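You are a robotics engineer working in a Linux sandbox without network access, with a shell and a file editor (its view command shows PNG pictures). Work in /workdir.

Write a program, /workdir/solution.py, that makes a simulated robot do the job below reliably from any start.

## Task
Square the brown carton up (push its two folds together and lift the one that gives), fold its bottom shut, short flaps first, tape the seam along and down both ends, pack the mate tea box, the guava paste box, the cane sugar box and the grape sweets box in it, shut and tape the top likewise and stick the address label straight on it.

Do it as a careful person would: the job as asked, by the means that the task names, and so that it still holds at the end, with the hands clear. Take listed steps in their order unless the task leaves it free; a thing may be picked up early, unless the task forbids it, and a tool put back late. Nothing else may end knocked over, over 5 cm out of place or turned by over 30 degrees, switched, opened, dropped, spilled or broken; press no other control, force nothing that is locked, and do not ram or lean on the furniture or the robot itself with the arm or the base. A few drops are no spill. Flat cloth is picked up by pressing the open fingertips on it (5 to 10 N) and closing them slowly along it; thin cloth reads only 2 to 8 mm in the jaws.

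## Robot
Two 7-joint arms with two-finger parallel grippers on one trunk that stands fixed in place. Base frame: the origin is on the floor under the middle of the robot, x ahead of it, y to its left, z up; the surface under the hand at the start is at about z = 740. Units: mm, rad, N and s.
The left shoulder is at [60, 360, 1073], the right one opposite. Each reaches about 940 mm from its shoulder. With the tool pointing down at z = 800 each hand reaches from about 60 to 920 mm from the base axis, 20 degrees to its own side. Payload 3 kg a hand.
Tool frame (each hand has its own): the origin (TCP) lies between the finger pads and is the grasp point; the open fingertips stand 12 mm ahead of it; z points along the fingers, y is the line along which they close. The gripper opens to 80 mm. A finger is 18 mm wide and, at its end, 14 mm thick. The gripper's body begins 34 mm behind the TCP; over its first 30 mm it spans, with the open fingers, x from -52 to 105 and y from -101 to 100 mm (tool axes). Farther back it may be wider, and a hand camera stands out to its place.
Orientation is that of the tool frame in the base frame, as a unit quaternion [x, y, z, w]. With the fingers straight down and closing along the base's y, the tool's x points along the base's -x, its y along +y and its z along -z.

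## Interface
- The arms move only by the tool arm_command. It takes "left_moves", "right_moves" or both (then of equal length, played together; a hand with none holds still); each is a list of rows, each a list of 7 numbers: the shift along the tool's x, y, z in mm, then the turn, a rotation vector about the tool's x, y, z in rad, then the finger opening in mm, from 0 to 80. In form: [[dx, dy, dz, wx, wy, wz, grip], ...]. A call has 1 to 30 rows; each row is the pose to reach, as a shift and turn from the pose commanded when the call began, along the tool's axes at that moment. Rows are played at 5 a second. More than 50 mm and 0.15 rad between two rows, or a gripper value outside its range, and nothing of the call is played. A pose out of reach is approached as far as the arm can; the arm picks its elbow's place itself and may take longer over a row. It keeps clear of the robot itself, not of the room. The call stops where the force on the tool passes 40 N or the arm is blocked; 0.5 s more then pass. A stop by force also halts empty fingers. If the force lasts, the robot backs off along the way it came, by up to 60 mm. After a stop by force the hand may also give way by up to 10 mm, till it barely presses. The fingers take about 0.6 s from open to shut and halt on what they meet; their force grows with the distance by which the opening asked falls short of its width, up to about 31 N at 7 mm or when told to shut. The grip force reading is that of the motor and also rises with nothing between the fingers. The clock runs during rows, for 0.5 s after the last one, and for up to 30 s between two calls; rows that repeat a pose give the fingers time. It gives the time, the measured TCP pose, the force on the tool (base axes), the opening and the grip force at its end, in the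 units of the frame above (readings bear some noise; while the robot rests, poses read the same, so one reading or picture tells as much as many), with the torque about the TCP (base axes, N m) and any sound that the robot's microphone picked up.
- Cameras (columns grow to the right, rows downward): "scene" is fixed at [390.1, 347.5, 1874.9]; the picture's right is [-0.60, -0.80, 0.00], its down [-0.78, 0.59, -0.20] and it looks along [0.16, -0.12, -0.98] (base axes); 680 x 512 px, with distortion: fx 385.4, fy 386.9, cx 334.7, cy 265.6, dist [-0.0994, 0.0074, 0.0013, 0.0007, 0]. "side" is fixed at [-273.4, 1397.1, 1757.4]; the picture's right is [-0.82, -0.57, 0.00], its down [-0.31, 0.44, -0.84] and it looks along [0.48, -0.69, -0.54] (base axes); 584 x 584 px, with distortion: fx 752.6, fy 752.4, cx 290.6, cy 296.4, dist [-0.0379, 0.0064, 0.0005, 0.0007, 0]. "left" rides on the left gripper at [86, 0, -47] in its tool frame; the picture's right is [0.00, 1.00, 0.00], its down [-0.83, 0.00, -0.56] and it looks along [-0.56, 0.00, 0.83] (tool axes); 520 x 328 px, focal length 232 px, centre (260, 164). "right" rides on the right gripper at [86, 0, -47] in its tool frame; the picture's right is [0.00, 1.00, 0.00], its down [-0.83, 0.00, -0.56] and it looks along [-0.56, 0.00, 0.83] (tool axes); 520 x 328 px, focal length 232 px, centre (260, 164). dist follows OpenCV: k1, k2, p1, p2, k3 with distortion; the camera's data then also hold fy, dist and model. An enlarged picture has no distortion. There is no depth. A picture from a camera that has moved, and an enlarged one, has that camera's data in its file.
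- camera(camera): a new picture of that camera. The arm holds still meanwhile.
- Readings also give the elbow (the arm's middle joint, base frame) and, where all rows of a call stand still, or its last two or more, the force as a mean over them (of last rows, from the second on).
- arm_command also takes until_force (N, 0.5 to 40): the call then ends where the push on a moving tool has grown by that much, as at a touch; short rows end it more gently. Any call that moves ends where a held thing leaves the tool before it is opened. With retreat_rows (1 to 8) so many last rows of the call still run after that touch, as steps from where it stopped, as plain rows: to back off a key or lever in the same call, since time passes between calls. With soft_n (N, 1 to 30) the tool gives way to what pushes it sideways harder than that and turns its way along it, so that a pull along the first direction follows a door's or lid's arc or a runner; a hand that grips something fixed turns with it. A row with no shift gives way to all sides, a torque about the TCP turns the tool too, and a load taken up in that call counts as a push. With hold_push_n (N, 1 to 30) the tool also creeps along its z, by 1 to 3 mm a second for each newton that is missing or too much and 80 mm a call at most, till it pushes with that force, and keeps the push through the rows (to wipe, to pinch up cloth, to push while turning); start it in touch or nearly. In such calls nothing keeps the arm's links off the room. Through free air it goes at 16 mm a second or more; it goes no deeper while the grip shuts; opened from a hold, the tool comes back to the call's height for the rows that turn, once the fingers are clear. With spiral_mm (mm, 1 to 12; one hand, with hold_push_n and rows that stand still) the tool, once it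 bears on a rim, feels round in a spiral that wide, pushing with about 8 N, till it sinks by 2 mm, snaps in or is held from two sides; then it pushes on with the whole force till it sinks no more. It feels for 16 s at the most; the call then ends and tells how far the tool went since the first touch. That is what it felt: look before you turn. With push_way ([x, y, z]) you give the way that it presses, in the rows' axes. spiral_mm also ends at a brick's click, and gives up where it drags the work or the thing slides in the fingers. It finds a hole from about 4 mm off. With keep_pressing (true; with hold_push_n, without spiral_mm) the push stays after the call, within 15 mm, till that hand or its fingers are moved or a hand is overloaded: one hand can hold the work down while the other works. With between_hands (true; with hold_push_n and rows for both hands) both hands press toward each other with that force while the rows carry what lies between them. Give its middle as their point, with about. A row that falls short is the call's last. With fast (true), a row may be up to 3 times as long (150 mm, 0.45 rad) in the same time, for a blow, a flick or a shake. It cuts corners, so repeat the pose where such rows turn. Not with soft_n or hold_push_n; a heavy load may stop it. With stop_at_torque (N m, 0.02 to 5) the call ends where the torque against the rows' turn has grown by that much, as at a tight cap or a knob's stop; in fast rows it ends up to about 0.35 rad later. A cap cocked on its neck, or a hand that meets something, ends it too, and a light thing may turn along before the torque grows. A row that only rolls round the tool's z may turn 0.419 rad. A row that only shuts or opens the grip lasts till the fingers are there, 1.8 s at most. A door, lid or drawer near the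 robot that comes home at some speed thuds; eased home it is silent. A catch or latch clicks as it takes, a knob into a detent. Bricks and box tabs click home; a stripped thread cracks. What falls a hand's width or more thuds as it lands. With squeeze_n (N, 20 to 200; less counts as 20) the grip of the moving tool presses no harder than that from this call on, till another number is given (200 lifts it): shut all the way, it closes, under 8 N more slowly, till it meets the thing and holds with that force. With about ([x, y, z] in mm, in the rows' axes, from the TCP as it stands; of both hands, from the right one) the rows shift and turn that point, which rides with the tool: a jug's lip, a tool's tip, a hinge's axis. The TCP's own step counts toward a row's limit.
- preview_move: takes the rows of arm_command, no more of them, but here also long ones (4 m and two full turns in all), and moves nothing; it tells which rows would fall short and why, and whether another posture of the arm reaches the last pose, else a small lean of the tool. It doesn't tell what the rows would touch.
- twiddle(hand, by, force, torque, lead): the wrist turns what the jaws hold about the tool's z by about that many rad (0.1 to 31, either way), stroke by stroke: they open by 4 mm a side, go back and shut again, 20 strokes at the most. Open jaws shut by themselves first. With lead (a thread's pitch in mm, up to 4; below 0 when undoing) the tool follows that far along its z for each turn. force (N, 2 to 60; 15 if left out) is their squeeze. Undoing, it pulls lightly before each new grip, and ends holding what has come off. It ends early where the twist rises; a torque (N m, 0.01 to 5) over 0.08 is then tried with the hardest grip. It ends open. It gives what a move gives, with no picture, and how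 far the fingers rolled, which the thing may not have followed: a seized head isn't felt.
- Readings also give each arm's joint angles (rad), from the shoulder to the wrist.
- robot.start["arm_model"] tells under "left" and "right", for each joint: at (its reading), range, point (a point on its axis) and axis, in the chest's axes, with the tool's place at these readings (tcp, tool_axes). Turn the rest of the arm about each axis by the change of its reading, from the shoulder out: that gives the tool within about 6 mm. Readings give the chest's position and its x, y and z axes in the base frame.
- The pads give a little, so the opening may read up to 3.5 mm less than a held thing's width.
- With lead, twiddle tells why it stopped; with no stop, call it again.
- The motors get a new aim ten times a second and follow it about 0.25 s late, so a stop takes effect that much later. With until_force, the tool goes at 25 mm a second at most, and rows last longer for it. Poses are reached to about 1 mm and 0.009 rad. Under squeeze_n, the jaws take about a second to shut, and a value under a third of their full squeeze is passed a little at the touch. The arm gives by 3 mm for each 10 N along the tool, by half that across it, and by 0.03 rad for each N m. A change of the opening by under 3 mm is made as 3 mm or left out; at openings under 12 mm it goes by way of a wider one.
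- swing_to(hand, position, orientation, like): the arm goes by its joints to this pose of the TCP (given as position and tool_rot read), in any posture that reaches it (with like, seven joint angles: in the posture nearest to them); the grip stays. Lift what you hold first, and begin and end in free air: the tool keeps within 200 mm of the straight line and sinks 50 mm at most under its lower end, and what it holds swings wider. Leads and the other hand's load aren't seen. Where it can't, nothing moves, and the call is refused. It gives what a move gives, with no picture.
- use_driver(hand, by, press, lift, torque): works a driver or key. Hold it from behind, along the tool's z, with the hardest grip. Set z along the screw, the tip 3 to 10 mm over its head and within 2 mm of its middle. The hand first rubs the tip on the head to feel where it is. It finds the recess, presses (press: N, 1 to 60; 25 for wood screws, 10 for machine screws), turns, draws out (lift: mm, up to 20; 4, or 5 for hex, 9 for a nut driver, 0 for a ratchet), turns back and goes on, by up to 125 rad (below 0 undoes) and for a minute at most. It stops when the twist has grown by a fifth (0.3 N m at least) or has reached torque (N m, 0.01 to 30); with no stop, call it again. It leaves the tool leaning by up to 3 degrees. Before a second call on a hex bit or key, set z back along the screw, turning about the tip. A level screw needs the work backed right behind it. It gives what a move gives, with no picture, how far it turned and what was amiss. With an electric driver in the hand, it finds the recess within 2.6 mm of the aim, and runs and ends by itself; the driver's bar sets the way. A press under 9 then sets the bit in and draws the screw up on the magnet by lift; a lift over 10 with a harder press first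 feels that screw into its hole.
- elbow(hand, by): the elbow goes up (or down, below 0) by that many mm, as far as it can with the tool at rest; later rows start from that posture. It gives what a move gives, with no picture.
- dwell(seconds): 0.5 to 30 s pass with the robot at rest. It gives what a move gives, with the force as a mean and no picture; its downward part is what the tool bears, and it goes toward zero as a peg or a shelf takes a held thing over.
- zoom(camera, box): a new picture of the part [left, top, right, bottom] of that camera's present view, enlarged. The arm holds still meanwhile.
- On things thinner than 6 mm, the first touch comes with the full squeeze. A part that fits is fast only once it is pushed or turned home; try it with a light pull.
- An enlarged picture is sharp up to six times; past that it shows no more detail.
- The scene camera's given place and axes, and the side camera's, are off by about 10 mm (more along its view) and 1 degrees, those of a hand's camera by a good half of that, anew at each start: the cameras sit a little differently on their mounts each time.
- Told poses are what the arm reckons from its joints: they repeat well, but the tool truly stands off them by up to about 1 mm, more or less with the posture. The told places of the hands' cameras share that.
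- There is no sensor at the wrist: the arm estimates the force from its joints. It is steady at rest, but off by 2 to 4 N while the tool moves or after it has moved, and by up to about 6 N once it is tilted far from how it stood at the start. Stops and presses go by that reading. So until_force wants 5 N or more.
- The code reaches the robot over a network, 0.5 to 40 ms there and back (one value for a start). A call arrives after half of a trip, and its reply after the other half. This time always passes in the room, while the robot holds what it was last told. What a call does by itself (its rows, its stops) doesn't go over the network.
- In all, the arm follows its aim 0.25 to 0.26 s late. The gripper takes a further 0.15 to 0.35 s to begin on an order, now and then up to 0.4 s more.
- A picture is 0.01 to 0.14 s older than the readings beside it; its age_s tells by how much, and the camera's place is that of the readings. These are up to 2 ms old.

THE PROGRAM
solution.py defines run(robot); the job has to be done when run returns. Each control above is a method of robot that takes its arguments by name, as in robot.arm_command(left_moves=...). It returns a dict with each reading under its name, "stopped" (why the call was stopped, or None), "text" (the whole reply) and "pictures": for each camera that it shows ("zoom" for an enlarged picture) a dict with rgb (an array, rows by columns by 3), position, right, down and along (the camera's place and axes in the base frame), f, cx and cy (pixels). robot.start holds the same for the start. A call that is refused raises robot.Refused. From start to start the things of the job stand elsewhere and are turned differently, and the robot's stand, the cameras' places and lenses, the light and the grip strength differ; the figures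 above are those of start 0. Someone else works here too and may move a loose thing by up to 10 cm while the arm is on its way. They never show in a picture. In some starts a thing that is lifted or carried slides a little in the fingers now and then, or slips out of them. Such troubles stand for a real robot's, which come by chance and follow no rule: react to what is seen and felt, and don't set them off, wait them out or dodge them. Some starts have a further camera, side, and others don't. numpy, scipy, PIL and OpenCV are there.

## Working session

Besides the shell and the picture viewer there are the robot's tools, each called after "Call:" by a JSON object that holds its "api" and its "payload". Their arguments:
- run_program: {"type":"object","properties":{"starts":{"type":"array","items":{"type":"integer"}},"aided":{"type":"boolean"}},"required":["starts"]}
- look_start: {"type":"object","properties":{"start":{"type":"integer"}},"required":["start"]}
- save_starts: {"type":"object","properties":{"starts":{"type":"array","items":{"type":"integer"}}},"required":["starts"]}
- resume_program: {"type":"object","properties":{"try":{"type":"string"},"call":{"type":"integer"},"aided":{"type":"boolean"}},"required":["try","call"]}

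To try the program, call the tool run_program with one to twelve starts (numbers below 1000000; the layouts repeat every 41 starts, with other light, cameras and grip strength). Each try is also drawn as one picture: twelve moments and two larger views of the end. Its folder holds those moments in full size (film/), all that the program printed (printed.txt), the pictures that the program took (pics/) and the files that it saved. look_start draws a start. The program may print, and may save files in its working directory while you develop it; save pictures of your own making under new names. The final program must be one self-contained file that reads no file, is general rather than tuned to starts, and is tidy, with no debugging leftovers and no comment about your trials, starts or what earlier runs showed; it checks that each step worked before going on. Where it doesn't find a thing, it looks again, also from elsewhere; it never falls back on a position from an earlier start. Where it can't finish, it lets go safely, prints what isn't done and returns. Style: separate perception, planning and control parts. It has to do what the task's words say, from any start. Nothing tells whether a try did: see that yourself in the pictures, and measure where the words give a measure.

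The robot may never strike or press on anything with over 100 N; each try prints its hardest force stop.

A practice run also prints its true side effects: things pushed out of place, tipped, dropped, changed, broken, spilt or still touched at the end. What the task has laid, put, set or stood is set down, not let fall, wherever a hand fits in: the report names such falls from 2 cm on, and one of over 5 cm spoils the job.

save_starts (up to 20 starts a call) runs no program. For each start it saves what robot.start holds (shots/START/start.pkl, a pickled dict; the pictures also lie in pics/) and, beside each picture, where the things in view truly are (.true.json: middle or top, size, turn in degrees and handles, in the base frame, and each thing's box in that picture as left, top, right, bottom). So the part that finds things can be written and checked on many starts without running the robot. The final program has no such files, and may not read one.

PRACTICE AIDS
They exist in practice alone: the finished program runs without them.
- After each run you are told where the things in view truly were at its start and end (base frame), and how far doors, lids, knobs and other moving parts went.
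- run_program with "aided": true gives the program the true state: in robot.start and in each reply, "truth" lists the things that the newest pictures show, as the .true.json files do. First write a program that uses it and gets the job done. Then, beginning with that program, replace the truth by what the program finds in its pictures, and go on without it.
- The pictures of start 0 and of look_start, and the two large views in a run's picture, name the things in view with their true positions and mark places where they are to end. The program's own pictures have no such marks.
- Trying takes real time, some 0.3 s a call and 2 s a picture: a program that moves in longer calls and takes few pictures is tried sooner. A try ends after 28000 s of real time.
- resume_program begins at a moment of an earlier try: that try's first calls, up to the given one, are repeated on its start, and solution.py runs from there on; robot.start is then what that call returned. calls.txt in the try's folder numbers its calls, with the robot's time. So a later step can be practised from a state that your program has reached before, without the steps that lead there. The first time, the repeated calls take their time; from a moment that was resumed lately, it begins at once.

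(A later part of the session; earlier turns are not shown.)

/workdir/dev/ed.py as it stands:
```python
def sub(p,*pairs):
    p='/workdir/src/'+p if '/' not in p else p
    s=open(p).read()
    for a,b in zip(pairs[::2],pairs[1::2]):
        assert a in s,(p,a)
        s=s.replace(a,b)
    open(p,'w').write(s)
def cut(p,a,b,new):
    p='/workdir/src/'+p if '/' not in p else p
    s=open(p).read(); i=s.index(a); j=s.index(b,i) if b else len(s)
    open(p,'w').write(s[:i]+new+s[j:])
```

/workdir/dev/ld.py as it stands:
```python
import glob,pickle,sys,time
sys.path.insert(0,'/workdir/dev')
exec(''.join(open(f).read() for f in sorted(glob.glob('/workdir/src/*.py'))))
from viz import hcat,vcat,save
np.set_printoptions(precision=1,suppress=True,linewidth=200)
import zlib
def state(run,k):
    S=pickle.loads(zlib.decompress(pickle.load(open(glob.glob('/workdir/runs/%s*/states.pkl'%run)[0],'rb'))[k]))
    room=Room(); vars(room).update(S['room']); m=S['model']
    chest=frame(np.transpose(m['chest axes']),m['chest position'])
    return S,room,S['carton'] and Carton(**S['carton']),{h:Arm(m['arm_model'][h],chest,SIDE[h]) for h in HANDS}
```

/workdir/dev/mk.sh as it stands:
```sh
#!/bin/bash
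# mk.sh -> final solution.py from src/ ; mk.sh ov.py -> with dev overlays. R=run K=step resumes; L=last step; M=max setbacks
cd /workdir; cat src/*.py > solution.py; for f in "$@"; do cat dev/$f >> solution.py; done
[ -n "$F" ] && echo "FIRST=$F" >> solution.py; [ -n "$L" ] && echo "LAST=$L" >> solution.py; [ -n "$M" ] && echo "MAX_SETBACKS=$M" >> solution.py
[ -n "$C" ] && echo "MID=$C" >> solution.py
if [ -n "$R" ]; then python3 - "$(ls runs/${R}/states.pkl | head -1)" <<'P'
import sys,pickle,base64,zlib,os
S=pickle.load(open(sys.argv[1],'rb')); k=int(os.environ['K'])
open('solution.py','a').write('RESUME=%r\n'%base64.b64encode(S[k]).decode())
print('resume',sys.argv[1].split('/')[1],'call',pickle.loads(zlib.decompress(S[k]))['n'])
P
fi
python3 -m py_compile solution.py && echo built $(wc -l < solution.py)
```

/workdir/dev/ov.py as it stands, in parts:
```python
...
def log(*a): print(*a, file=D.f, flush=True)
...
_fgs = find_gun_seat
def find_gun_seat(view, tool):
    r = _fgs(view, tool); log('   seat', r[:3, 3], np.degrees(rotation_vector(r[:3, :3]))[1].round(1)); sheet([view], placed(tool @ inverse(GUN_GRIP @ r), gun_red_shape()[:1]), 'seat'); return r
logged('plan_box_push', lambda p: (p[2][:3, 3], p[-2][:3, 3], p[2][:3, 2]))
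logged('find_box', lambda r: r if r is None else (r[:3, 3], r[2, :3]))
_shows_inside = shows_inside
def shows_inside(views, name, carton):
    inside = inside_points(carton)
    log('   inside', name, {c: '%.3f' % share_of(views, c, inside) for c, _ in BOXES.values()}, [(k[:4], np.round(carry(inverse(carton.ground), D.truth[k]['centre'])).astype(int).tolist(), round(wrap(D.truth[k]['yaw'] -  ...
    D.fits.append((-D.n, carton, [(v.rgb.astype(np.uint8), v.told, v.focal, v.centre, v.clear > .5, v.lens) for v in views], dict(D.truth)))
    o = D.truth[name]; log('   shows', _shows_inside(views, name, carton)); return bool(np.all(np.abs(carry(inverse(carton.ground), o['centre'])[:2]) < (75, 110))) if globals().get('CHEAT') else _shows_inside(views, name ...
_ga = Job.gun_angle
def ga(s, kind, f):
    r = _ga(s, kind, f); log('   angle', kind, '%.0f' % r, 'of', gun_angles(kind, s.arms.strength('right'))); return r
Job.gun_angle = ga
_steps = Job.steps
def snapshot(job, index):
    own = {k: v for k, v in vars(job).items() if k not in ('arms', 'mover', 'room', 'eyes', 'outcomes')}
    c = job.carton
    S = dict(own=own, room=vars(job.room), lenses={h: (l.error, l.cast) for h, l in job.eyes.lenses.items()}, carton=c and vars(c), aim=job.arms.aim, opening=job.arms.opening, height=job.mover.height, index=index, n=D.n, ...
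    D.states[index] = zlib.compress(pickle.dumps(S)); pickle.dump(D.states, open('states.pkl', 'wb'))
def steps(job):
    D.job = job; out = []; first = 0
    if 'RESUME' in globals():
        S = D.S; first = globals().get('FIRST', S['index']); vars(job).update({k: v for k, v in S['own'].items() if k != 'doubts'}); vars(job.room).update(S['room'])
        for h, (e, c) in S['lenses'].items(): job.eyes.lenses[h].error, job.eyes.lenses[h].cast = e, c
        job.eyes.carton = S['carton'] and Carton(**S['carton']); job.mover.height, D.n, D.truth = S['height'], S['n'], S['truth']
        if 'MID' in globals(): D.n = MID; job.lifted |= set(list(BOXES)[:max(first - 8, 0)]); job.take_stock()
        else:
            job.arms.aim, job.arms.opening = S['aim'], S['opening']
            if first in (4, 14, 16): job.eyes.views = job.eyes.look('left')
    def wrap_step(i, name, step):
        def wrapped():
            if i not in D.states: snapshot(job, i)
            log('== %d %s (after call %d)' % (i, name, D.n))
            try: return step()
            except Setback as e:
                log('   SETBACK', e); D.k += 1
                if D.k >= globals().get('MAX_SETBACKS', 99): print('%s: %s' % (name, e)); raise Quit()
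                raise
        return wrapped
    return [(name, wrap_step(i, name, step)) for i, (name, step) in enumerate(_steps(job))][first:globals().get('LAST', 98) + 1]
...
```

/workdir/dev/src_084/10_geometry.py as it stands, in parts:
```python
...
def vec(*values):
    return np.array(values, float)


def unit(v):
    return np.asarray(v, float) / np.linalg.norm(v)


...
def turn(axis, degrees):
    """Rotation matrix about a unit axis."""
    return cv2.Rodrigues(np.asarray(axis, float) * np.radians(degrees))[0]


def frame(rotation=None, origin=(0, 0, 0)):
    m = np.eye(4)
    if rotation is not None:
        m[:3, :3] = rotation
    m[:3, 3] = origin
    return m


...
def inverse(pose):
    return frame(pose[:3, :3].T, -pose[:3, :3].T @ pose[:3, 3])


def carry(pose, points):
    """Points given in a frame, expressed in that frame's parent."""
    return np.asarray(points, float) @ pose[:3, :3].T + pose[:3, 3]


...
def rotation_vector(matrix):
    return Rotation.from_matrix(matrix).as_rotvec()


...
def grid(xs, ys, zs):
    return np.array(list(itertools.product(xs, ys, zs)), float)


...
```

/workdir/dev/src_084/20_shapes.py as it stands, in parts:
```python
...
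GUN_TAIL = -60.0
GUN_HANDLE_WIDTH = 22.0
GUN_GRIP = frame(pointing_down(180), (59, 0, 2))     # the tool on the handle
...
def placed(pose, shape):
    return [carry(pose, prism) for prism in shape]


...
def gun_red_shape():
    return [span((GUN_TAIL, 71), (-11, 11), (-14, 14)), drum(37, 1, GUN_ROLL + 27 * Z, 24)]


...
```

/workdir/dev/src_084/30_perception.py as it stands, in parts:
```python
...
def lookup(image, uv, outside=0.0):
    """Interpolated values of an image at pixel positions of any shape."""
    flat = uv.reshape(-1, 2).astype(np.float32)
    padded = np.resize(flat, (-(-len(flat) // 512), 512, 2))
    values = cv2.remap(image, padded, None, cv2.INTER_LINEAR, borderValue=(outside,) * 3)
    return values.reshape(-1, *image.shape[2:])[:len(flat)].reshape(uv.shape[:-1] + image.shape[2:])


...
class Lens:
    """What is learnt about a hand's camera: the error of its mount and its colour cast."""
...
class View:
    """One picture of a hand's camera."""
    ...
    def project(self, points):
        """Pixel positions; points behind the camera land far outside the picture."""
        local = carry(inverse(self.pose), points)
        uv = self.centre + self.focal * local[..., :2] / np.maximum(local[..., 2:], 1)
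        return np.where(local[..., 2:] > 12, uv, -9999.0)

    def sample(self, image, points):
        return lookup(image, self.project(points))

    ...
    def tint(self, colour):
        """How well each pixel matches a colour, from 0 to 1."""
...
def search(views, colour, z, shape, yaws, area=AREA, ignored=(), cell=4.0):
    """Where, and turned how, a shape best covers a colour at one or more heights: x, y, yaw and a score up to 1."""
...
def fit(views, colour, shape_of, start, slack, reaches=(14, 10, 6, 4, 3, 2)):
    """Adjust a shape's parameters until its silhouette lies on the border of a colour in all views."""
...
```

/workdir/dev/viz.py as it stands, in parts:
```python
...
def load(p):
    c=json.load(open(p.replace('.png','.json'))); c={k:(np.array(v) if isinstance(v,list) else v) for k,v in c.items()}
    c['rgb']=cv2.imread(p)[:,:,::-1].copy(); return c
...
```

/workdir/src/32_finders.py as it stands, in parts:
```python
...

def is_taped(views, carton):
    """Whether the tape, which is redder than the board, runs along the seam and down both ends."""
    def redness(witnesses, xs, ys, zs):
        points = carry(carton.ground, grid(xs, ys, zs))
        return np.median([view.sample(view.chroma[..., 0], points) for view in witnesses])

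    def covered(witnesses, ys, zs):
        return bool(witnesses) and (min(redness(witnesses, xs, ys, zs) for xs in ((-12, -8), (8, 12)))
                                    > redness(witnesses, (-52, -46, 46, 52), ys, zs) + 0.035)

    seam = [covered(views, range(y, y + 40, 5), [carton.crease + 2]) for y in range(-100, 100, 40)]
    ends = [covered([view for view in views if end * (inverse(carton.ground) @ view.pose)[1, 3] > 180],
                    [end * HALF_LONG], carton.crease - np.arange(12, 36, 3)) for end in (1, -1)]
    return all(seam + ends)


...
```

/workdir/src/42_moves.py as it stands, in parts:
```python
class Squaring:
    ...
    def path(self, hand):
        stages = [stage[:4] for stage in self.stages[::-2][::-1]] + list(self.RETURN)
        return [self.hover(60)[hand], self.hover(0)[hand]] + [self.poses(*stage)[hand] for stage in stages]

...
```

```bash
cd /workdir; cat dev/t35.py; cat runs/092_start1017/pics/132_right.json | head -c 700; echo; grep -c "seat" runs/0[5-9]*/log.txt | awk -F: '{s+=$2} END {print s}'; grep -hE "GUN droop" runs/0[4-9]*/log.txt | grep -oE "droop -?[0-9]+ dx -?[0-9]+ dz -?[0-9]+" | awk '{print int($6/5+100.5)*5-500}' | sort -n | uniq -c; grep -lE "GUN droop -?[0-9]+ dx -?[0-9]+ dz -?(1[0-9]|2[0-9]|[6-9]) " runs/0[4-9]*/log.txt
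```

```text
import glob,json,sys,pickle,zlib,os
src=''.join(open(f).read() for f in sorted(glob.glob('/workdir/src/*.py')))
exec(src)
from PIL import Image
CAM=frame(np.c_[(0,1,0),unit(vec(-.83,0,-.56)),unit(vec(-.56,0,.83))],(86,0,-47))
out=[]
for d in sorted(glob.glob('/workdir/runs/0[6-9]*_start*')):
    if int(d.split('/')[-1][:3])<68: continue
    lens=Lens()
    if os.path.exists(d+'/states.pkl'):
        S=pickle.load(open(d+'/states.pkl','rb')); k=max(S)
        s=pickle.loads(zlib.decompress(S[k])); lens.error,lens.cast=s['lenses']['right']
    for f in sorted(glob.glob(d+'/pics/*_right.json')):
        j=json.load(open(f))
        if 'along' not in j: continue
        told=frame(np.c_[j['right'],j['down'],j['along']],j['position']); tool=told@inverse(CAM)
        if tool[0,2]<0.9 or tool[2,3]<900: continue
        rgb=np.asarray(Image.open(f[:-4]+'png').convert('RGB'))
        c=rgb[230:260,250:270].reshape(-1,3).mean(0)
        v=View(dict(j,rgb=rgb),tool,22,lens)
        along=np.arange(-4,86,2)
        red=v.sample(v.tint('red'),carry(tool,grid(along,[0],[13])))>0.5
        old=find_gun_seat(v,tool)
        out.append((f,old[0,3],along[red].max(initial=-9),''.join('#' if r else '.' for r in red)))
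pickle.dump(out,open('/workdir/dev/seats.pkl','wb'))
print(len(out))
for f,o,t,s in out:
    if o>0: print(f[14:-11],o,t,s)
{"position": [557.5, -241.6, 1184.2], "right": [-1.0, -0.0026, -0.0005], "down": [-0.0025, 0.862, 0.507], "along": [-0.0009, 0.507, -0.862], "f": 231.8, "cx": 260.0, "cy": 164.0, "age_s": 0.111}
537
     75 -5
   5799 0
     70 5
     34 25
runs/092_start1017/log.txt
```

```bash
cd /workdir; cat > dev/t43.py <<'E'
exec(open('/workdir/dev/ld.py').read())
import json,os
from PIL import Image
from multiprocessing import Pool
CAM=frame(np.c_[(0,1,0),unit(vec(-.83,0,-.56)),unit(vec(-.56,0,.83))],(86,0,-47))
def one(d):
    out=[]
    lens=Lens()
    if os.path.exists(d+'/states.pkl'):
        S=pickle.load(open(d+'/states.pkl','rb')); k=max(S)
        s=pickle.loads(zlib.decompress(S[k])); lens.error,lens.cast=s['lenses']['right']
    else: return out
    for f in sorted(glob.glob(d+'/pics/*_right.json')):
        j=json.load(open(f))
        if 'along' not in j: continue
        told=frame(np.c_[j['right'],j['down'],j['along']],j['position']); tool=told@inverse(CAM)
        if tool[0,2]<0.9 or tool[2,3]<850: continue
        rgb=np.asarray(Image.open(f[:-4]+'png').convert('RGB'))
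        v=View(dict(j,rgb=rgb),tool,22,lens)
        if v.tint('red')[100:200,270:290].mean()<0.5: continue
        def handle(values):
            return placed(tool @ frame(turn(Y, values[0]), (0, *values[1:])) @ inverse(GUN_GRIP), gun_red_shape()[:1])
        fs=[fit([v],'red',handle,(0,0,z),(5,2,3),(24,14,8,5,3)) for z in (0,12,24)]
        out.append((f[14:-11],find_gun_seat(v,tool)[0,3],[(x.values,x.support) for x in fs]))
    return out
ds=[d for d in sorted(glob.glob('/workdir/runs/0[6-9]*_start*')) if int(d.split('/')[-1][:3])>=68]
with Pool(os.cpu_count()) as p: out=sum(p.map(one,ds),[])
pickle.dump(out,open('/workdir/dev/seats2.pkl','wb'))
print(len(out))
best=[max(o[2],key=lambda x:x[1]) for o in out]
print(np.percentile([b[0][2] for b in best],[0,1,5,50,95,99,100]), np.percentile([o[2][0][1] for o in out],[0,1,5,50,95])*100)
for o,b in zip(out,best):
    if abs(b[0][2])>5 or o[2][0][1]<0.3: print(o[0],o[1],*['%s %.2f |'%x for x in o[2]])
E
nproc; time python3 dev/t43.py
```

```text
2
487
[-4.3 -2.8 -1.4  2.9  6.7 18.5 25.6] [ 29.8  38.2  58.4  87.5 100. ]
075_start11/pics/470 0.0 [-0.7  0.3  3.9] 0.85 | [0.3 0.4 5. ] 0.85 | [1.9 0.3 6.8] 0.85 |
075_start11/pics/493 0.0 [-1.3  0.3  3.2] 0.85 | [0.5 0.3 5.1] 0.85 | [3.2 0.3 8.3] 0.60 |
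075_start11/pics/502 0.0 [1.  1.3 5.1] 0.59 | [2.4 1.3 6.8] 0.59 | [3.9 1.5 9.2] 0.53 |
075_start17/pics/186 0.0 [0.4 1.5 5.5] 0.68 | [1.5 1.5 6.9] 0.68 | [2.3 1.5 8.2] 0.59 |
075_start18/pics/177 0.0 [ 2.5 -0.3  6.3] 0.79 | [ 2.8 -0.3  6.8] 0.81 | [ 3.  -0.3  7. ] 0.89 |
075_start19/pics/164 0.0 [-1.2  0.1  3.2] 0.78 | [-0.3  0.1  4.2] 0.82 | [1.2 0.1 5.9] 0.85 |
075_start19/pics/166 0.0 [-1.2  0.1  3.2] 0.78 | [0.5 0.1 5.3] 0.85 | [2.1 0.1 7. ] 0.70 |
075_start22/pics/191 0.0 [-1.7 -0.2  3.4] 0.69 | [ 0.2 -0.2  5.9] 0.72 | [ 1.3 -0.3  7.4] 0.72 |
075_start22/pics/202 0.0 [-1.7  0.5  3. ] 0.81 | [0.  0.6 5.2] 0.85 | [0.8 0.5 6.2] 0.70 |
075_start22/pics/496 0.0 [-1.7 -0.2  3.7] 0.68 | [-0.4 -0.2  5.2] 0.65 | [ 0.8 -0.2  6.9] 0.72 |
075_start23/pics/190 0.0 [-4.   0.1  0.9] 0.75 | [1.5 0.  7.7] 0.88 | [ 4.   0.  10.4] 0.80 |
075_start25/pics/175 0.0 [1.1 0.4 5.1] 1.00 | [2.5 0.4 6.6] 0.57 | [-0.9 -3.3 22.6] 0.43 |
075_start25/pics/492 0.0 [1.6 0.4 5.1] 0.83 | [1.7 0.4 5.4] 0.67 | [ 0.1 -1.9 15.7] 0.50 |
075_start8/pics/212 0.0 [ 0.  -0.2  4.5] 0.70 | [ 0.8 -0.2  5.7] 0.70 | [ 2.5 -0.1  8.2] 0.53 |
075_start8/pics/529 0.0 [-1.8 -0.9  4.2] 0.85 | [-0.5 -0.9  6. ] 0.86 | [ 0.2 -0.9  6.9] 0.80 |
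079_start28/pics/321 0.0 [ 4.1 -1.  -0.7] 0.36 | [ 4.9 -3.9  9.3] 0.28 | [ 5.2 -6.9 19.3] 0.39 |
079_start33/pics/523 0.0 [-4.2  0.5 -0.7] 0.58 | [1.3 0.4 6.1] 0.77 | [2.5 0.5 7.7] 0.81 |
079_start34/pics/148 0.0 [-1.1  0.4  3.4] 0.79 | [-0.5  0.4  4. ] 0.84 | [0.5 0.4 5.3] 0.84 |
079_start34/pics/185 0.0 [0.1 1.  4.9] 0.67 | [1.  1.  5.9] 0.67 | [2.1 1.  7.2] 0.59 |
080_start35/pics/166 0.0 [0.2 0.9 4.9] 0.73 | [0.4 0.9 5.2] 0.73 | [-3.7 -0.8 23.9] 0.45 |
080_start35/pics/194 0.0 [1.7 1.  7.2] 0.76 | [1.8 1.  7.3] 0.84 | [3.1 1.  9. ] 0.74 |
080_start35/pics/204 0.0 [-0.1  1.4  5.2] 0.49 | [0.2 1.5 5.6] 0.57 | [-7.5  0.2 24. ] 0.45 |
080_start35/pics/530 0.0 [0.9 1.7 5.9] 0.57 | [1.4 1.7 6.7] 0.57 | [-6.3  0.4 24. ] 0.44 |
080_start40/pics/206 0.0 [2.7 2.6 8.5] 0.33 | [3.5 2.7 9.7] 0.49 | [-13.9  -0.7  23.8] 0.38 |
080_start40/pics/503 0.0 [-0.2  0.4  4.5] 0.88 | [0.1 0.4 5. ] 0.90 | [ 0.3 -2.9 22.8] 0.44 |
080_start40/pics/512 0.0 [3.2 2.4 8.3] 0.59 | [3.5 2.4 8.7] 0.59 | [-12.9  -1.3  23.7] 0.43 |
080_start68/pics/197 0.0 [-6.5  0.  -0. ] 0.68 | [-0.7  0.   7. ] 0.82 | [-6.5  0.   0. ] 0.68 |
080_start68/pics/503 0.0 [-7.1 -0.1  1.2] 0.69 | [-2.   0.   7.3] 0.84 | [-7.1 -0.1  1.2] 0.69 |
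080_start68/pics/512 0.0 [-4.3  4.1  1.2] 0.30 | [-7.   4.2  1.5] 0.33 | [ 9.5  4.1 18.3] 0.52 |
080_start77/pics/165 0.0 [-1.  -0.4  5.6] 1.00 | [-0.5 -0.4  6.2] 0.81 | [ 0.3 -0.4  7.1] 0.81 |
080_start77/pics/167 0.0 [-1.2 -0.4  5.4] 1.00 | [-0.7 -0.4  6. ] 1.00 | [ 0.2 -0.4  7. ] 0.81 |
080_start77/pics/191 0.0 [-1.4 -0.5  5.6] 1.00 | [-0.5 -0.5  6.6] 0.84 | [-0.3 -0.5  6.9] 0.84 |
080_start77/pics/202 0.0 [-1.7  0.2  5.2] 0.70 | [0.2 0.3 7.5] 0.49 | [2.  0.3 9.5] 0.59 |
080_start77/pics/506 0.0 [-0.9 -0.4  5.6] 1.00 | [-0.5 -0.4  6.1] 1.00 | [ 0.2 -0.4  6.9] 0.81 |
080_start77/pics/508 0.0 [-0.8 -0.4  5.7] 1.00 | [-0.3 -0.4  6.3] 0.81 | [ 0.4 -0.4  7.2] 0.81 |
080_start77/pics/530 0.0 [-0.9 -0.5  6. ] 0.90 | [-0.2 -0.5  6.8] 0.73 | [ 0.9 -0.5  8.2] 0.65 |
081_start167/pics/474 0.0 [-2.  -0.4  3.4] 0.88 | [-0.3 -0.5  5.3] 1.00 | [ 0.8 -0.4  6.3] 0.73 |
081_start171/pics/191 0.0 [-0.4 -0.2  3.8] 0.58 | [ 1.3 -0.2  6.2] 0.77 | [ 2.8 -0.2  8.4] 0.70 |
081_start171/pics/496 0.0 [ 0.6 -0.2  4. ] 0.66 | [ 1.3 -0.3  5. ] 0.74 | [ 0.8 -2.3 23.4] 0.39 |
081_start173/pics/496 0.0 [-3.   1.2  0.7] 0.62 | [1.7 1.1 5.5] 0.75 | [-5.4 -5.  21. ] 0.45 |
081_start178/pics/513 0.0 [-1.9  2.8  1.3] 0.46 | [-1.8  2.8  1.3] 0.46 | [ 6.   2.9 12.7] 0.53 |
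085_start1001/pics/186 0.0 [1.5 1.4 6. ] 0.68 | [2.9 1.4 8. ] 0.60 | [3.9 1.5 9.5] 0.53 |
090_start1001/pics/168 49.0 [-4.4 -0.2  2.1] 0.40 | [ 1.6 -0.2  8. ] 0.40 | [ 9.  -0.3 15.2] 0.22 |
090_start1001/pics/171 49.0 [-4.5 -0.2  2.1] 0.40 | [-0.  -0.2  6.3] 0.45 | [ 9.  -0.3 15.3] 0.22 |
090_start1001/pics/174 49.0 [-4.5 -0.2  2.1] 0.40 | [-0.1 -0.2  6.2] 0.45 | [ 9.2 -0.3 15.4] 0.22 |
090_start1001/pics/177 49.0 [-4.5 -0.2  2.1] 0.40 | [-0.  -0.2  6.3] 0.45 | [ 9.  -0.3 15.3] 0.22 |
090_start1001/pics/181 49.0 [-4.5 -0.2  2.1] 0.40 | [ 0.1 -0.2  6.4] 0.45 | [ 8.9 -0.3 15.2] 0.22 |
090_start1001/pics/184 49.0 [-4.5 -0.2  2.1] 0.40 | [-0.  -0.2  6.3] 0.45 | [ 8.7 -0.3 14.9] 0.22 |
090_start1001/pics/187 49.0 [-4.5 -0.2  2.1] 0.40 | [ 0.  -0.2  6.4] 0.45 | [ 9.  -0.3 15.2] 0.22 |
090_start1001/pics/190 49.0 [-4.5 -0.2  2.1] 0.40 | [-0.1 -0.2  6.3] 0.45 | [ 8.9 -0.3 15.2] 0.22 |
091_start1001/pics/168 49.0 [-4.6 -0.2  2. ] 0.40 | [-0.1 -0.2  6.3] 0.45 | [ 9.1 -0.3 15.4] 0.22 |
091_start1001/pics/232 0.0 [-1.1 -0.2  3.6] 0.76 | [ 0.3 -0.2  5.4] 0.88 | [ 3.8 -0.2 10.1] 0.51 |
091_start1001/pics/242 0.0 [0.7 1.2 5.5] 0.60 | [2.1 1.3 7.6] 0.68 | [3.  1.3 8.8] 0.60 |
092_start1004/pics/536 0.0 [0.3 0.7 4.9] 0.84 | [0.8 0.7 5.5] 0.84 | [2.1 0.7 7.2] 0.76 |
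092_start1006/pics/193 0.0 [ 0.5 -0.4  5.6] 1.00 | [ 1.1 -0.4  6.3] 1.00 | [ 0.  0. 24.] 0.00 |
092_start1006/pics/203 0.0 [-0.6  0.5  3.8] 0.88 | [0.5 0.5 5.2] 1.00 | [-1.8 -3.3 22.6] 0.44 |
092_start1009/pics/186 0.0 [0.5 0.3 4.6] 0.85 | [1.2 0.3 5.7] 0.85 | [-2.3 -1.6 23.7] 0.46 |
092_start1009/pics/518 0.0 [ 0.1 -0.6  5.8] 0.80 | [ 0.8 -0.6  6.7] 0.80 | [ 2.1 -0.6  8.4] 0.73 |
092_start1009/pics/528 0.0 [0.1 0.7 4.8] 0.60 | [1.7 0.7 6.8] 0.71 | [2.1 0.8 7.6] 0.73 |
092_start1010/pics/148 0.0 [-0.4 -0.   4.9] 0.71 | [0.4 0.  5.9] 0.74 | [0.8 0.  6.4] 0.80 |
092_start1013/pics/557 0.0 [-6.   3.2 -2.2] 0.50 | [ 4.3  3.3 10. ] 0.44 | [ 5.8  3.3 12. ] 0.58 |
092_start1017/pics/148 0.0 [-0.8  2.3  0.3] 0.40 | [-13.5   0.1  23.7] 0.75 | [-13.4   0.1  23.8] 0.81 |
092_start1017/pics/150 0.0 [-0.1  2.3  0.3] 0.36 | [-13.4   0.   23.7] 0.81 | [-13.3   0.   23.8] 0.81 |
092_start1017/pics/176 0.0 [-0.4  2.3  0.3] 0.38 | [-19.5   0.2   9.9] 0.49 | [-7.1  0.2 25.6] 0.62 |
092_start1017/pics/187 0.0 [-3.4  2.4  0.3] 0.38 | [-9.3  0.8 24.6] 0.68 | [-9.   0.8 24.6] 0.68 |
092_start1017/pics/575 0.0 [-0.6  0.2  3.5] 0.65 | [1.5 0.2 6.2] 0.73 | [-0.1 -1.9 23.5] 0.44 |
092_start1018/pics/482 0.0 [0.  0.1 4.4] 0.74 | [0.6 0.1 5.1] 0.76 | [2.6 0.  7.5] 0.59 |
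092_start1019/pics/166 0.0 [-0.9  0.2  4.5] 0.76 | [-0.4  0.2  5. ] 0.76 | [ 0.  0. 24.] 0.00 |
092_start1019/pics/168 0.0 [-0.8  0.2  4.6] 0.76 | [-0.3  0.2  5.2] 0.76 | [ 0.  0. 24.] 0.00 |
092_start1019/pics/195 0.0 [-1.2  0.3  4.6] 0.67 | [-0.6  0.3  5.4] 0.67 | [ 0.  0. 24.] 0.00 |
092_start1019/pics/501 0.0 [-1.5  0.3  4. ] 0.76 | [-0.3  0.3  5.3] 0.76 | [ 0.  0. 24.] 0.00 |
092_start1019/pics/510 0.0 [0.9 0.8 5.6] 0.64 | [2.1 0.9 7.1] 0.67 | [-3.1 -4.4 21.1] 0.36 |
real	0m10.651s
user	0m19.027s
sys	0m0.771s
```

```bash
cd /workdir; python3 - <<'E'
s=open('dev/t43.py').read()
i=s.index("        def handle(values)"); j=s.index("    return out\nds")
s=s[:i]+"""        across=carry(tool,grid([41],np.arange(-16,16,0.5),[-12]))
        w=0.5*(v.sample(v.tint('red'),across)>0.5).sum()
        seat=find_gun_seat(v,tool)
        out.append((f[14:-11],seat[:3,3],np.degrees(rotation_vector(seat[:3,:3]))[1],w,35*(22/max(w,1)-1)))
"""+s[j:]
s=s[:s.index("best=")]+"""print(np.percentile([o[4] for o in out],[0,1,5,50,95,99,100]))
for o in out:
    if abs(o[4])>7: print(*o)
"""
open('dev/t44.py','w').write(s)
E
python3 dev/t44.py
```

```text
487
[-8.4  0.8  1.7  3.5  7.4 11.1 32. ]
075_start22/pics/191 [0. 0. 0.] 1.6629793443356349 18.0 7.777777777777781
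079_start28/pics/321 [0. 0. 0.] -4.05501601926036 29.0 -8.448275862068966
079_start58/pics/175 [0. 0. 0.] 0.8610654652403597 17.5 9.0
079_start58/pics/486 [0. 0. 0.] 1.1306232165066679 17.5 9.0
080_start28/pics/189 [0. 0. 0.] 1.1031062305062356 18.0 7.777777777777781
080_start35/pics/194 [0. 0. 0.] -1.742310445822757 17.5 9.0
080_start40/pics/196 [0. 0. 0.] 0.906721023769338 17.5 9.0
080_start40/pics/503 [0. 0. 0.] 0.23718528416969945 18.0 7.777777777777781
080_start68/pics/479 [0. 0. 0.] 5.900547502275358 18.0 7.777777777777781
080_start68/pics/512 [0. 0. 0.] 0.0 18.0 7.777777777777781
080_start77/pics/530 [0. 0. 0.] 0.8569739636859571 15.0 16.33333333333333
081_start171/pics/191 [0. 0. 0.] 0.38162973376233106 18.0 7.777777777777781
081_start174/pics/617 [0. 0. 0.] 1.5321758488319832 17.5 9.0
081_start176/pics/190 [0. 0. 0.] 0.8981343952973598 17.5 9.0
081_start177/pics/180 [0. 0. 0.] -1.2450137946433923 17.0 10.294117647058826
081_start177/pics/489 [0. 0. 0.] 0.17817458293992744 17.5 9.0
092_start1004/pics/196 [0. 0. 0.] 3.0035831515670104 18.0 7.777777777777781
092_start1004/pics/564 [0. 0. 0.] 2.4258666801945292 17.5 9.0
092_start1006/pics/193 [0. 0. 0.] -0.546516940969771 18.0 7.777777777777781
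092_start1017/pics/148 [0. 0. 0.] 0.8342387736544112 12.0 29.166666666666664
092_start1017/pics/150 [0. 0. 0.] 0.14744286709611476 12.0 29.166666666666664
092_start1017/pics/176 [0. 0. 0.] 0.4351087874921878 11.5 31.956521739130437
092_start1017/pics/187 [0. 0. 0.] 3.4397847803431016 12.0 29.166666666666664
092_start1019/pics/195 [0. 0. 0.] 1.2407949116581016 17.0 10.294117647058826
092_start1019/pics/205 [0. 0. 0.] 2.201945691702209 18.0 7.777777777777781
092_start1019/pics/501 [0. 0. 0.] 1.5419830567260415 18.0 7.777777777777781
```

```bash
cd /workdir; python3 - <<'E'
exec(open('dev/ed.py').read())
cut('32_finders.py','def find_gun_seat','def is_taped','''def find_gun_seat(view, tool):
    """The tool's pose on the gun, from where it took hold.

    The gun may have slid till its tail shows, or toward the fingertips, which narrows its handle, or have sagged.
    """
    def red(xs, ys, z):
        return lookup(view.tint('red'), view.project(carry(tool, grid(xs, ys, [z]))), outside=1) > 0.5

    def handle(values):
        return placed(tool @ frame(turn(Y, values[0]), (0, *values[1:])) @ inverse(GUN_GRIP), gun_red_shape()[:1])

    along = np.arange(0, 90, 2)
    bare = along[~red(along, [0], 13)]
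    if len(bare) > 2:
        return frame(origin=(GUN_GRIP[0, 3] - GUN_TAIL - bare[-1] + 2 * len(bare), 0, 0))
    width = max(red([41], np.arange(-16, 16, 0.5), -12).sum() / 2, 11)
    if width < 14.2:
        return frame(origin=(0, 0, HANDLE_RANGE * (1 - (GUN_HANDLE_WIDTH - 2) / width)))
    found = fit([view], 'red', handle, (0, 0, 0), (5, 2, 3), (24, 14, 8, 5, 3))
    return frame(turn(Y, -found.values[0] if found.support > 0.3 else 0))


''')
sub('32_finders.py','def find_gun_seat(view, tool):','HANDLE_RANGE = 35.0     # from the hand\'s camera to the handle that it holds, along the fingers\n\n\ndef find_gun_seat(view, tool):')
E
python3 dev/t44.py | tail -9; python3 - <<'E'
import pickle
o=pickle.load(open('/workdir/dev/seats2.pkl','rb'))
print([(x[0],x[1]) for x in o if abs(x[1][2])>0])
E
R=092_start1017 K=4 L=5 C=121 F=4 dev/mk.sh ov.py; sed -n 118,124p runs/092_start1017/calls.txt; cat dev/e4.py
```

```text
092_start1004/pics/564 [0. 0. 0.] 2.4258666801945292 17.5 9.0
092_start1006/pics/193 [0. 0. 0.] -0.546516940969771 18.0 7.777777777777781
092_start1017/pics/148 [  0.    0.  -23.3] 0.0 12.0 29.166666666666664
092_start1017/pics/150 [  0.    0.  -23.3] 0.0 12.0 29.166666666666664
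092_start1017/pics/176 [  0.    0.  -25.9] 0.0 11.5 31.956521739130437
092_start1017/pics/187 [  0.    0.  -23.3] 0.0 12.0 29.166666666666664
092_start1019/pics/195 [0. 0. 0.] 1.2407949116581016 17.0 10.294117647058826
092_start1019/pics/205 [0. 0. 0.] 2.201945691702209 18.0 7.777777777777781
092_start1019/pics/501 [0. 0. 0.] 1.5419830567260415 18.0 7.777777777777781
[('092_start1017/pics/148', array([  0.        ,   0.        , -23.33333333])), ('092_start1017/pics/150', array([  0.        ,   0.        , -23.33333333])), ('092_start1017/pics/176', array([  0.        ,   0.        , -25.86956522])), ('092_start1017/pics/187', array([  0.        ,   0.        , -23.33333333]))]
resume 092_start1017 call 102
built 2594
118 165.3 s arm_command
119 167.2 s arm_command
120 170.9 s arm_command
121 171.1 s preview_move
122 175.8 s arm_command
123 180.6 s arm_command
124 180.6 s camera

# ---- dev: resume in the middle of taping
_tape = Job.tape
def tape(s):
    if not getattr(D, 'inj', 0):
        D.inj = 1
        s.gun_home = s.room.things['gun']; s.gun_pitch = 30
        s.arms.aim = {h: s.arms.pose(h) for h in HANDS}; s.arms.opening = {'left': 72, 'right': 0}
        s.eyes.carton = replace(s.carton, flaps=SHUT); s.mover.height = s.carton.crease + 275
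        with on_setback(s.withdraw_gun): raise Setback('inj')
    return _tape(s)
Job.tape = tape
```

```bash
cd /workdir; R=092_start1017 K=4 L=5 dev/mk.sh ov.py e4.py; sed -i 's/if first in (4, 14, 16): job.eyes.views/if first in (4, 14, 16) and 0: job.eyes.views/' solution.py; sed -i 's/^        D.inj = 1/        D.inj = 1; s.eyes.views = s.eyes.look("left")/' solution.py
```

```text
resume 092_start1017 call 102
built 2604
```

Call:
{"api": "resume_program", "payload": {"try": "092_start1017", "call": 124, "aided": true}}

```text
start 1017: the program ran to its end; ended at 346 s after 96 calls; force stops 0; side effects: none; picture: runs/096_start1017/film.png
truly, at the start (base frame, mm): brown carton middle [575.0, 155.0, 742.0], turned -90.0 degrees; mate tea box middle [473.0, 334.0, 759.0], turned -34.0 degrees; brown carton inside top [520.0, 155.0, 818.0], turned -90.0 degrees; guava paste box middle [541.0, 461.0, 757.0], turned -154.0 degrees; cane sugar box middle [615.0, 345.0, 755.0], turned 100.0 degrees; grape sweets box middle [710.0, 448.0, 756.0], turned -176.0 degrees; address label middle [565.0, -370.0, 815.0], turned -90.0 degrees; brown carton back top flap middle [674.0, 5.0, 751.0], turned to 0.0 degrees (shut 90.0, open 0.0); brown carton back wall middle [575.0, 5.0, 751.0], turned to 178.0 degrees (shut 90.0, open 0.0); brown carton back bottom flap middle [476.0, 5.0, 751.0], turned to 0.0 degrees (shut 90.0, open 0.0); brown carton left bottom flap middle [480.0, 190.0, 748.0], turned to 0.0 degrees (shut 90.0, open 0.0); red tape gun middle [614.0, -218.0, 769.0], turned 5.0 degrees; brown carton front top flap middle [674.0, 155.0, 742.0], turned to 0.0 degrees (shut 90.0, open 0.0); brown carton front bottom flap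 middle [476.0, 155.0, 742.0], turned to 0.0 degrees (shut 90.0, open 0.0); brown carton left top flap middle [670.0, 190.0, 748.0], turned to 0.0 degrees (shut 90.0, open 0.0); brown carton left wall middle [575.0, 190.0, 748.0], turned to 2.0 degrees (shut 90.0, open 0.0)
truly, at the end (base frame, mm): brown carton middle [500.0, 29.0, 876.0], turned -91.0 degrees; mate tea box middle [473.0, 334.0, 759.0], turned -34.0 degrees; brown carton inside top [577.0, 28.0, 931.0], turned -91.0 degrees; guava paste box middle [541.0, 461.0, 757.0], turned -154.0 degrees; cane sugar box middle [615.0, 345.0, 755.0], turned 100.0 degrees; grape sweets box middle [710.0, 448.0, 756.0], turned -176.0 degrees; address label middle [565.0, -370.0, 815.0], turned -90.0 degrees; table football ball middle [557.0, 554.0, 763.0], turned -176.0 degrees; small wooden dish middle [560.0, 560.0, 754.0], turned -90.0 degrees; label feeder middle [591.0, -370.0, 777.0], turned -90.0 degrees
truly, parts that move: brown carton back top flap turns from 90 (shut) to 0 (open) degrees: 0 at the start, 0 to 2.4 on the way, 1.3 at the end; brown carton back wall turns from 90 (shut) to 0 (open) degrees: 178 at the start, 45 to 178 on the way, 90 at the end; brown carton back bottom flap turns from 90 (shut) to 0 (open) degrees: 0 at the start, -2.4 to 90.4 on the way, 90.4 at the end; brown carton left bottom flap turns from 90 (shut) to 0 (open) degrees: 0 at the start, 0 to 150.3 on the way, 91.6 at the end; brown carton front top flap turns from 90 (shut) to 0 (open) degrees: 0 at the start, -0.4 to 1.5 on the way, 0.7 at the end; brown carton front bottom flap turns from 90 (shut) to 0 (open) degrees: 0 at the start, -1 to 90.5 on the way, 90.4 at the end; brown carton left top flap turns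 from 90 (shut) to 0 (open) degrees: 0 at the start, 0 to 0 on the way, 0 at the end; brown carton left wall turns from 90 (shut) to 0 (open) degrees: 2 at the start, 2 to 135 on the way, 90 at the end
taping the bottom: inj
Done.
```

```bash
cd /workdir; cat runs/096_start1017/log.txt | sed -E 's/\| C\[([^]]*)\] (y[-0-9]+) t90 (w[0-9]+) /| C[\1] \2 \3 /; s/ q\[[^]]*\]//; s/ lb=[0-9]+ rb=[0-9]+//' | cut -c1-180 | grep -v "cam " | grep -E "gun|seat|SETB|==|taped|elbow|END" | head -60
```

```text
== 4 taping the bottom (after call 102)
#104 182s withdraw_gun/release_carton L[ 577   95 1015] F[ 1.1  0.4 -0.2] w72 | C[500  31 876] y-91 w90 bb=53 fb=53  GUN droop -7 dx -0 dz 24 f43
#108 190s on_setback/withdraw_gun R[ 573 -264 1116] F[ 1.6 -0.2 -1.9] w22 | C[500  31 876] y-91 w90 bb=53 fb=53  GUN droop -7 dx -0 dz 25 f43
   SETBACK inj
   seat [  0.    0.  -25.9] 0.0
#112 195s put_gun_back/bring R[ 593 -377 1051] F[-0.7 -0.9 -4. ] w22 | C[500  31 876] y-91 w90 bb=53 fb=53  GUN droop -7 dx 0 dz 25 f43
#113 199s put_gun_back/bring R[ 522 -244  929] F[ 1.  -0.2 -2.8] w22 | C[500  31 876] y-91 w90 bb=53 fb=53  GUN droop -7 dx -1 dz 25 f43
#114 202s empty_hands/put_gun_back R[ 564 -240  834] F[ 0.8 -1.3 -4.1] w22 | C[500  31 876] y-91 w90 bb=53 fb=53  GUN droop -4 dx 0 dz 25 f43
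#115 205s empty_hands/put_gun_back R[ 583 -233  801] F[-0.4 -0.3 -2.8] w22 | C[500  31 876] y-91 w90 bb=53 fb=53 stopped in row 11 (right hand): the force on the tool changed by as
#116 207s put_gun_back/grip R[ 583 -233  801] F[-0.7 -1.3 -0.1] w50 | C[500  31 876] y-91 w90 bb=53 fb=53 
#117 208s empty_hands/put_gun_back R[ 582 -224  850] F[ 1.3 -0.9 -0.1] w50 | C[500  31 876] y-91 w90 bb=53 fb=53 
== 4 taping the bottom (after call 123)
   is_taped -> False
   locate red [ 528.6 -248.9    6. ] score 0.82 sup 0.92 red tape gun err[1.6 0.1] -0.0
#136 226s take_gun/travel R[ 586 -234 1142] F[-0.3 -0.9  0. ] w50 | C[501  31 876] y-91 w90 bb=90 fb=90 
#137 228s take_gun/travel R[ 586 -234  814] F[ 0.8 -2.1 -0.7] w50 | C[501  31 876] y-91 w90 bb=90 fb=90 
   locate red [ 524.5 -248.8    5.2] score 0.00 sup 0.64 red tape gun err[-2.5  0.2] -0.8
#139 231s tape/take_gun R[ 586 -244  771] F[ 0.3 -1.2  1.7] w50 | C[501  31 876] y-91 w90 bb=90 fb=90 
#140 233s take_gun/grip R[ 587 -242  776] F[-3.2  0.2 14. ] w22 | C[501  31 876] y-91 w90 bb=90 fb=90  GUN droop -0 dx -0 dz -2 f43
#141 236s tape/take_gun R[ 514 -251  862] F[ 0.3  0.3 -3.9] w22 | C[501  31 876] y-91 w90 bb=90 fb=90  GUN droop -1 dx -0 dz -1 f42
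   seat [0. 0. 0.] 2.0
   seat [0. 0. 0.] 2.3
#158 270s lay_tape/raise_elbow elbow R[ 576  -62 1122] F[ 1.  -2.3 10. ] w22 | C[501  31 876] y-91 w90 bb=90 fb=90  GUN droop -2 dx -1 dz -1 f43 right hand out of reach, approached
   seat [0. 0. 0.] 1.1
   seat [0. 0. 0.] 0.6
#181 321s put_gun_back/bring R[ 582 -248 1098] F[ 0.3 -0.6 -3.4] w22 | C[500  29 876] y-91 w90 bb=90 fb=90  GUN droop -2 dx -0 dz -1 f44
#182 326s put_gun_back/bring R[ 508 -245  906] F[-0.6 -1.  -2.7] w22 | C[500  29 876] y-91 w90 bb=90 fb=90  GUN droop -1 dx 0 dz -1 f44
#183 330s tape/put_gun_back R[ 558 -241  808] F[-1.4  0.1 -3.7] w22 | C[500  29 876] y-91 w90 bb=90 fb=90  GUN droop -1 dx -0 dz -1 f43
#184 333s tape/put_gun_back R[ 579 -239  777] F[-1.2 -1.8  0.7] w22 | C[500  29 876] y-91 w90 bb=90 fb=90 stopped in row 12 (right hand): the force on the tool changed by as much a
#185 335s put_gun_back/grip R[ 580 -239  777] F[-0.4 -1.2  0.3] w50 | C[500  29 876] y-91 w90 bb=90 fb=90 
#186 336s tape/put_gun_back R[ 578 -229  824] F[-1.7 -2.9 -1. ] w50 | C[500  29 876] y-91 w90 bb=90 fb=90 
   is_taped -> True
== 5 putting the tape gun back (after call 192)
   locate red [ 522.5 -245.8    3.6] score 0.83 sup 0.91 red tape gun err[1.5 0.2] -0.4
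END 198 C[500  29 876] y-91 t90 w90 bb=90 fb=90
```

```bash
cd /workdir; grep -A9 -B7 "raise_elbow" runs/096_start1017/log.txt | sed -E 's/\| C\[.*f4[0-9]/|/' | cut -c1-330 | grep -E "roll|elbow"; for s in 1006 1014 1015 1016 1004; do echo == $s; grep -B5 -A1 "SETBACK.*held thing" runs/092_start$s/log.txt | sed -E 's/\| C\[.*rb=[0-9]+//; s/ q\[[^]]*\]//' | cut -c1-170; done
```

```text
#150 253s catches/roll R[ 573 -218 1064] F[-0.4 -0.7 -2.3] w22 q[ 0.2 -0.2  0.1  2.7 -2.6  1.   0.3] |
#151 258s lay_tape/roll R[ 574 -124 1129] F[ 1.3 -1.5 -1.5] w22 q[ 0.3 -0.2  0.3  2.5 -2.4  0.9 -0.4] |
#152 260s lay_tape/roll R[ 575 -108 1126] F[ 0.3 -3.3  7.1] w22 q[ 0.3 -0.2  0.3  2.5 -2.3  0.9 -0.5] | heard: rip
#153 262s lay_tape/roll R[ 576  -62 1122] F[ 2.6 -1.6 10.4] w22 q[ 0.3 -0.1  0.4  2.4 -2.3  1.  -0.5] | heard: rip
#158 270s lay_tape/raise_elbow elbow R[ 576  -62 1122] F[ 1.  -2.3 10. ] w22 q[ 0.3 -0.1  0.4  2.4 -2.3  1.  -0.5] | right hand out of reach, approached as far as the arm can: row 1
#159 273s lay_tape/roll R[ 578   17 1128] F[ 2.6 -2.2 12.3] w22 q[ 0.4  0.1  0.4  2.2 -2.2  1.1 -0.8] | heard: rip, rip
#160 276s lay_tape/roll R[ 578   83 1129] F[ 1.8 -3.8 14.4] w22 q[ 0.5  0.2  0.5  2.1 -2.1  1.2 -1. ] | heard: rip
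#161 279s lay_tape/roll R[ 579  164 1127] F[ 2.7 -2.1 11.6] w22 q[ 0.6  0.4  0.5  1.8 -2.1  1.2 -1.3] | heard: rip, rip
#162 283s lay_tape/roll R[ 580  257 1082] F[ 2.  -3.8  4.3] w22 q[ 0.7  0.7  0.4  1.5 -2.1  1.3 -1.9] |
#163 287s lay_tape/roll R[ 581  321 1020] F[ 1.7 -0.6 -1.8] w22 q[ 0.9  1.   0.4  1.1 -2.1  1.3 -2.4] |
#164 288s lay_tape/roll R[ 581  322 1002] F[ 1.6 -1.5 -2.7] w22 q[ 0.9  1.   0.4  1.1 -2.1  1.3 -2.3] |
== 1006
#351 540s grip_gently/grip L[580 311 769] F[-0.5 -2.6  1.3] w49   f5.7
#352 541s pack/take_box L[579 310 814] F[ 3.  -3.7 -1.6] w49  
#354 545s put_in/bring L[633 210 993] F[ 2.  -2.1 -2.3] w49  
   MOVED grape sweets box [632.0, 200.0, 983.0] [648.0, 147.0, 756.0] -124.0
#355 546s put_in/bring L[634 171 994] F[2.1 0.8 1.1] w47  stopped in row 4 (left hand): the held thing left the tool; the commanded pose is now the measured one heard: th
   SETBACK stopped in row 4 (left hand): the held thing left the tool; the commanded pose is now the measured one
#356 548s _run_module_as_main/stand_back L[ 634  171 1035] F[ 2.  -0.4 -2.1] w47  
== 1014
   locate other [730.  347.9  99.8] score 0.00 sup 0.52 grape sweets box err[ 1.  -0.1] 0.8
#336 528s pack/take_box L[731 342 769] F[ 0.  -0.3  0.4] w80  
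#337 531s grip_gently/grip L[731 342 769] F[ 0.1 -0.5  0.4] w53   f0.1
#338 533s grip_gently/grip L[731 342 769] F[-0.3 -0.7  0.2] w49   f7.7
#339 534s pack/take_box L[731 342 814] F[1.4 1.2 0.1] w47  stopped in row 4 (left hand): the held thing left the tool; the commanded pose is now the measured one
   SETBACK stopped in row 4 (left hand): the held thing left the tool; the commanded pose is now the measured one
#340 535s _run_module_as_main/stand_back L[731 342 854] F[1.  1.4 0. ] w47  
--
#436 680s tape/take_gun R[ 506 -248  862] F[ 0.3  0.4 -2. ] w0  rt=90 stopped in row 16 (right hand): the held thing left the tool; the commanded pose is now the measured
#437 682s withdraw_gun/release_carton L[577  88 948] F[ 0.7  0.8 -0.4] w72  rt=89 
#438 684s travel/rise L[ 577   89 1139] F[-0.8 -0.1 -0.2] w72  rt=89 
   sync left [1.  0.1 8.9] 0.1
#440 686s park/travel L[ 441  570 1130] F[ 0.6  2.3 -0.5] w72  rt=89 
   SETBACK stopped in row 16 (right hand): the held thing left the tool; the commanded pose is now the measured one
#441 688s _run_module_as_main/stand_back L[ 441  570 1169] F[1.6 2.5 0. ] w72  rt=89 
== 1015
   locate other [875.9 425.8 135.7] score 0.00 sup 0.94 grape sweets box err[-1.1 -0.2] 0.7
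#334 530s pack/take_box L[879 423 770] F[-0.5 -0.3 -1. ] w79  
#335 532s grip_gently/grip L[879 423 770] F[-0.4  0.  -1.1] w54   f0.1
#336 533s grip_gently/grip L[879 423 769] F[-0.6  0.1 -1.2] w49   f8.2
#337 535s pack/take_box L[879 424 814] F[ 0.  0. -1.] w46  stopped in row 4 (left hand): the held thing left the tool; the commanded pose is now the measured one
   SETBACK stopped in row 4 (left hand): the held thing left the tool; the commanded pose is now the measured one
#338 536s _run_module_as_main/stand_back L[878 424 854] F[-0.5 -0.5 -1.4] w46  
== 1016
#355 559s grip_gently/grip L[844 414 769] F[-0.4 -1.5 -0.4] w54   f0.1
#356 561s grip_gently/grip L[844 414 769] F[-0.4 -1.4  0.4] w49   f6.8
#357 562s pack/take_box L[844 414 814] F[-0.2 -1.9 -2.1] w49  
   MOVED grape sweets box [841.0, 408.0, 800.0] [843.0, 412.0, 756.0] -105.0
#359 564s put_in/bring L[844 414 975] F[-1.2 -1.6 -0.9] w47  stopped in row 4 (left hand): the held thing left the tool; the commanded pose is now the measured one
   SETBACK stopped in row 4 (left hand): the held thing left the tool; the commanded pose is now the measured one
#360 566s _run_module_as_main/stand_back L[ 843  414 1015] F[ 0.3 -1.8 -1.8] w47  
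== 1004
#253 392s grip_gently/grip L[526 336 776] F[ 1.7 -0.3 -1.7] w55   f8.9
#254 394s pack/take_box L[525 336 820] F[ 1.2 -0.2 -2.9] w55  
   MOVED mate tea box [519.0, 335.0, 803.0] [783.0, 212.0, 768.0] 85.0
   MOVED leaflet [919.0, 160.0, 873.0] [923.0, 159.0, 873.0] -91.0
#256 398s put_in/bring L[ 754  228 1086] F[ 3.7 -0.5 -0.2] w51  stopped in row 16 (left hand): the held thing left the tool; the commanded pose is now the measured one he
   SETBACK stopped in row 16 (left hand): the held thing left the tool; the commanded pose is now the measured one
#257 400s _run_module_as_main/stand_back L[ 755  228 1127] F[ 3.  -1.7 -0.7] w54  
```

```bash
cd /workdir; python3 - <<'E'
import glob,re,collections
cnt=collections.Counter(); tot=collections.Counter(); rows=[]
for f in sorted(glob.glob('runs/0[6-9]*_start*/log.txt')):
    step=None; force=None; seen=set(); prev=''
    for l in open(f):
        m=re.match(r'== (\d+) (.*) \(after',l)
        if m: step=m[2]; 
        m=re.search(r'grip_gently.* f([\d.]+)\s*$',l)
        if m: force=float(m[1])
        if 'take_box L' in l and 'pack/' in l and step not in seen: seen.add(step); tot[step]+=1
        if l.startswith('#') and 'held thing left' in l:
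            cnt[step]+=1; rows.append((f[5:-8],step[-18:],force if 'pack' in step else None,re.search(r'\d+s (\S+)',l)[1],re.search(r'row \d+',l)[0] if 'row' in l else ''))
print(cnt,tot)
for r in rows: print(*r)
E
```

```text
Counter({'packing the grape sweets box': 11, 'packing the mate tea box': 10, 'taping the bottom': 9, 'packing the cane sugar box': 7, 'taping the top': 5, 'packing the guava paste box': 3}) Counter({'packing the mate tea box': 78, 'packing the guava paste box': 73, 'packing the cane sugar box': 73, 'packing the grape sweets box': 70})
060_start26 taping the bottom None travel/rise row 11
060_start36 he guava paste box None travel/rise row 1
062_start2 taping the bottom None tape/take_gun row 6
062_start7 g the mate tea box None pack/take_box row 4
063_start7 the cane sugar box None put_in/bring row 1
063_start7 e grape sweets box None pack/take_box row 4
066_start2 taping the bottom None put_gun_back/bring row 5
066_start3 he guava paste box 9.5 put_in/bring row 6
066_start7 g the mate tea box 8.3 put_in/bring row 10
066_start7 g the mate tea box 8.8 pack/take_box row 4
066_start7 he guava paste box 8.3 pack/take_box row 4
066_start7 e grape sweets box 7.5 pack/take_box row 4
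067_start12 g the mate tea box None take_box/call2 row 4
067_start16 taping the bottom None take_gun/call2 row 8
067_start4 e grape sweets box None bring/call2 row 11
067_start9 the cane sugar box None bring/call2 row 4
067_start9 e grape sweets box None take_box/call2 row 4
073_start4 e grape sweets box 8.2 pack/take_box row 4
074_start4 the cane sugar box 14.4 pack/take_box row 4
074_start4 e grape sweets box 7.5 pack/take_box row 4
079_start31 taping the bottom None travel/rise row 11
079_start34 taping the top None tape/take_gun row 9
079_start39 g the mate tea box 15.8 put_in/bring row 8
079_start65 g the mate tea box 9.2 put_in/bring row 3
080_start28 e grape sweets box 20.2 put_in/bring row 12
080_start31 the cane sugar box 11.1 put_in/bring row 7
080_start31 taping the top None lay_tape/bring row 8
080_start31 taping the top None take_gun/grip row 2
080_start37 taping the bottom None tape/take_gun row 9
080_start37 taping the bottom None tape/take_gun row 14
080_start37 taping the bottom None tape/take_gun row 13
080_start47 taping the bottom None tape/take_gun row 10
080_start47 g the mate tea box 10.2 put_in/bring row 4
080_start47 the cane sugar box 17.3 pack/take_box row 4
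080_start77 taping the top None tape/take_gun row 14
081_start165 g the mate tea box 9.8 put_in/bring row 3
081_start166 the cane sugar box 11.4 put_in/bring row 6
081_start168 g the mate tea box 6.2 put_in/bring row 3
081_start174 the cane sugar box 7.5 put_in/bring row 5
092_start1004 g the mate tea box 8.9 put_in/bring row 16
092_start1006 e grape sweets box 5.7 put_in/bring row 4
092_start1014 e grape sweets box 7.7 pack/take_box row 4
092_start1014 taping the top None tape/take_gun row 16
092_start1015 e grape sweets box 8.2 pack/take_box row 4
092_start1016 e grape sweets box 6.8 put_in/bring row 4
```

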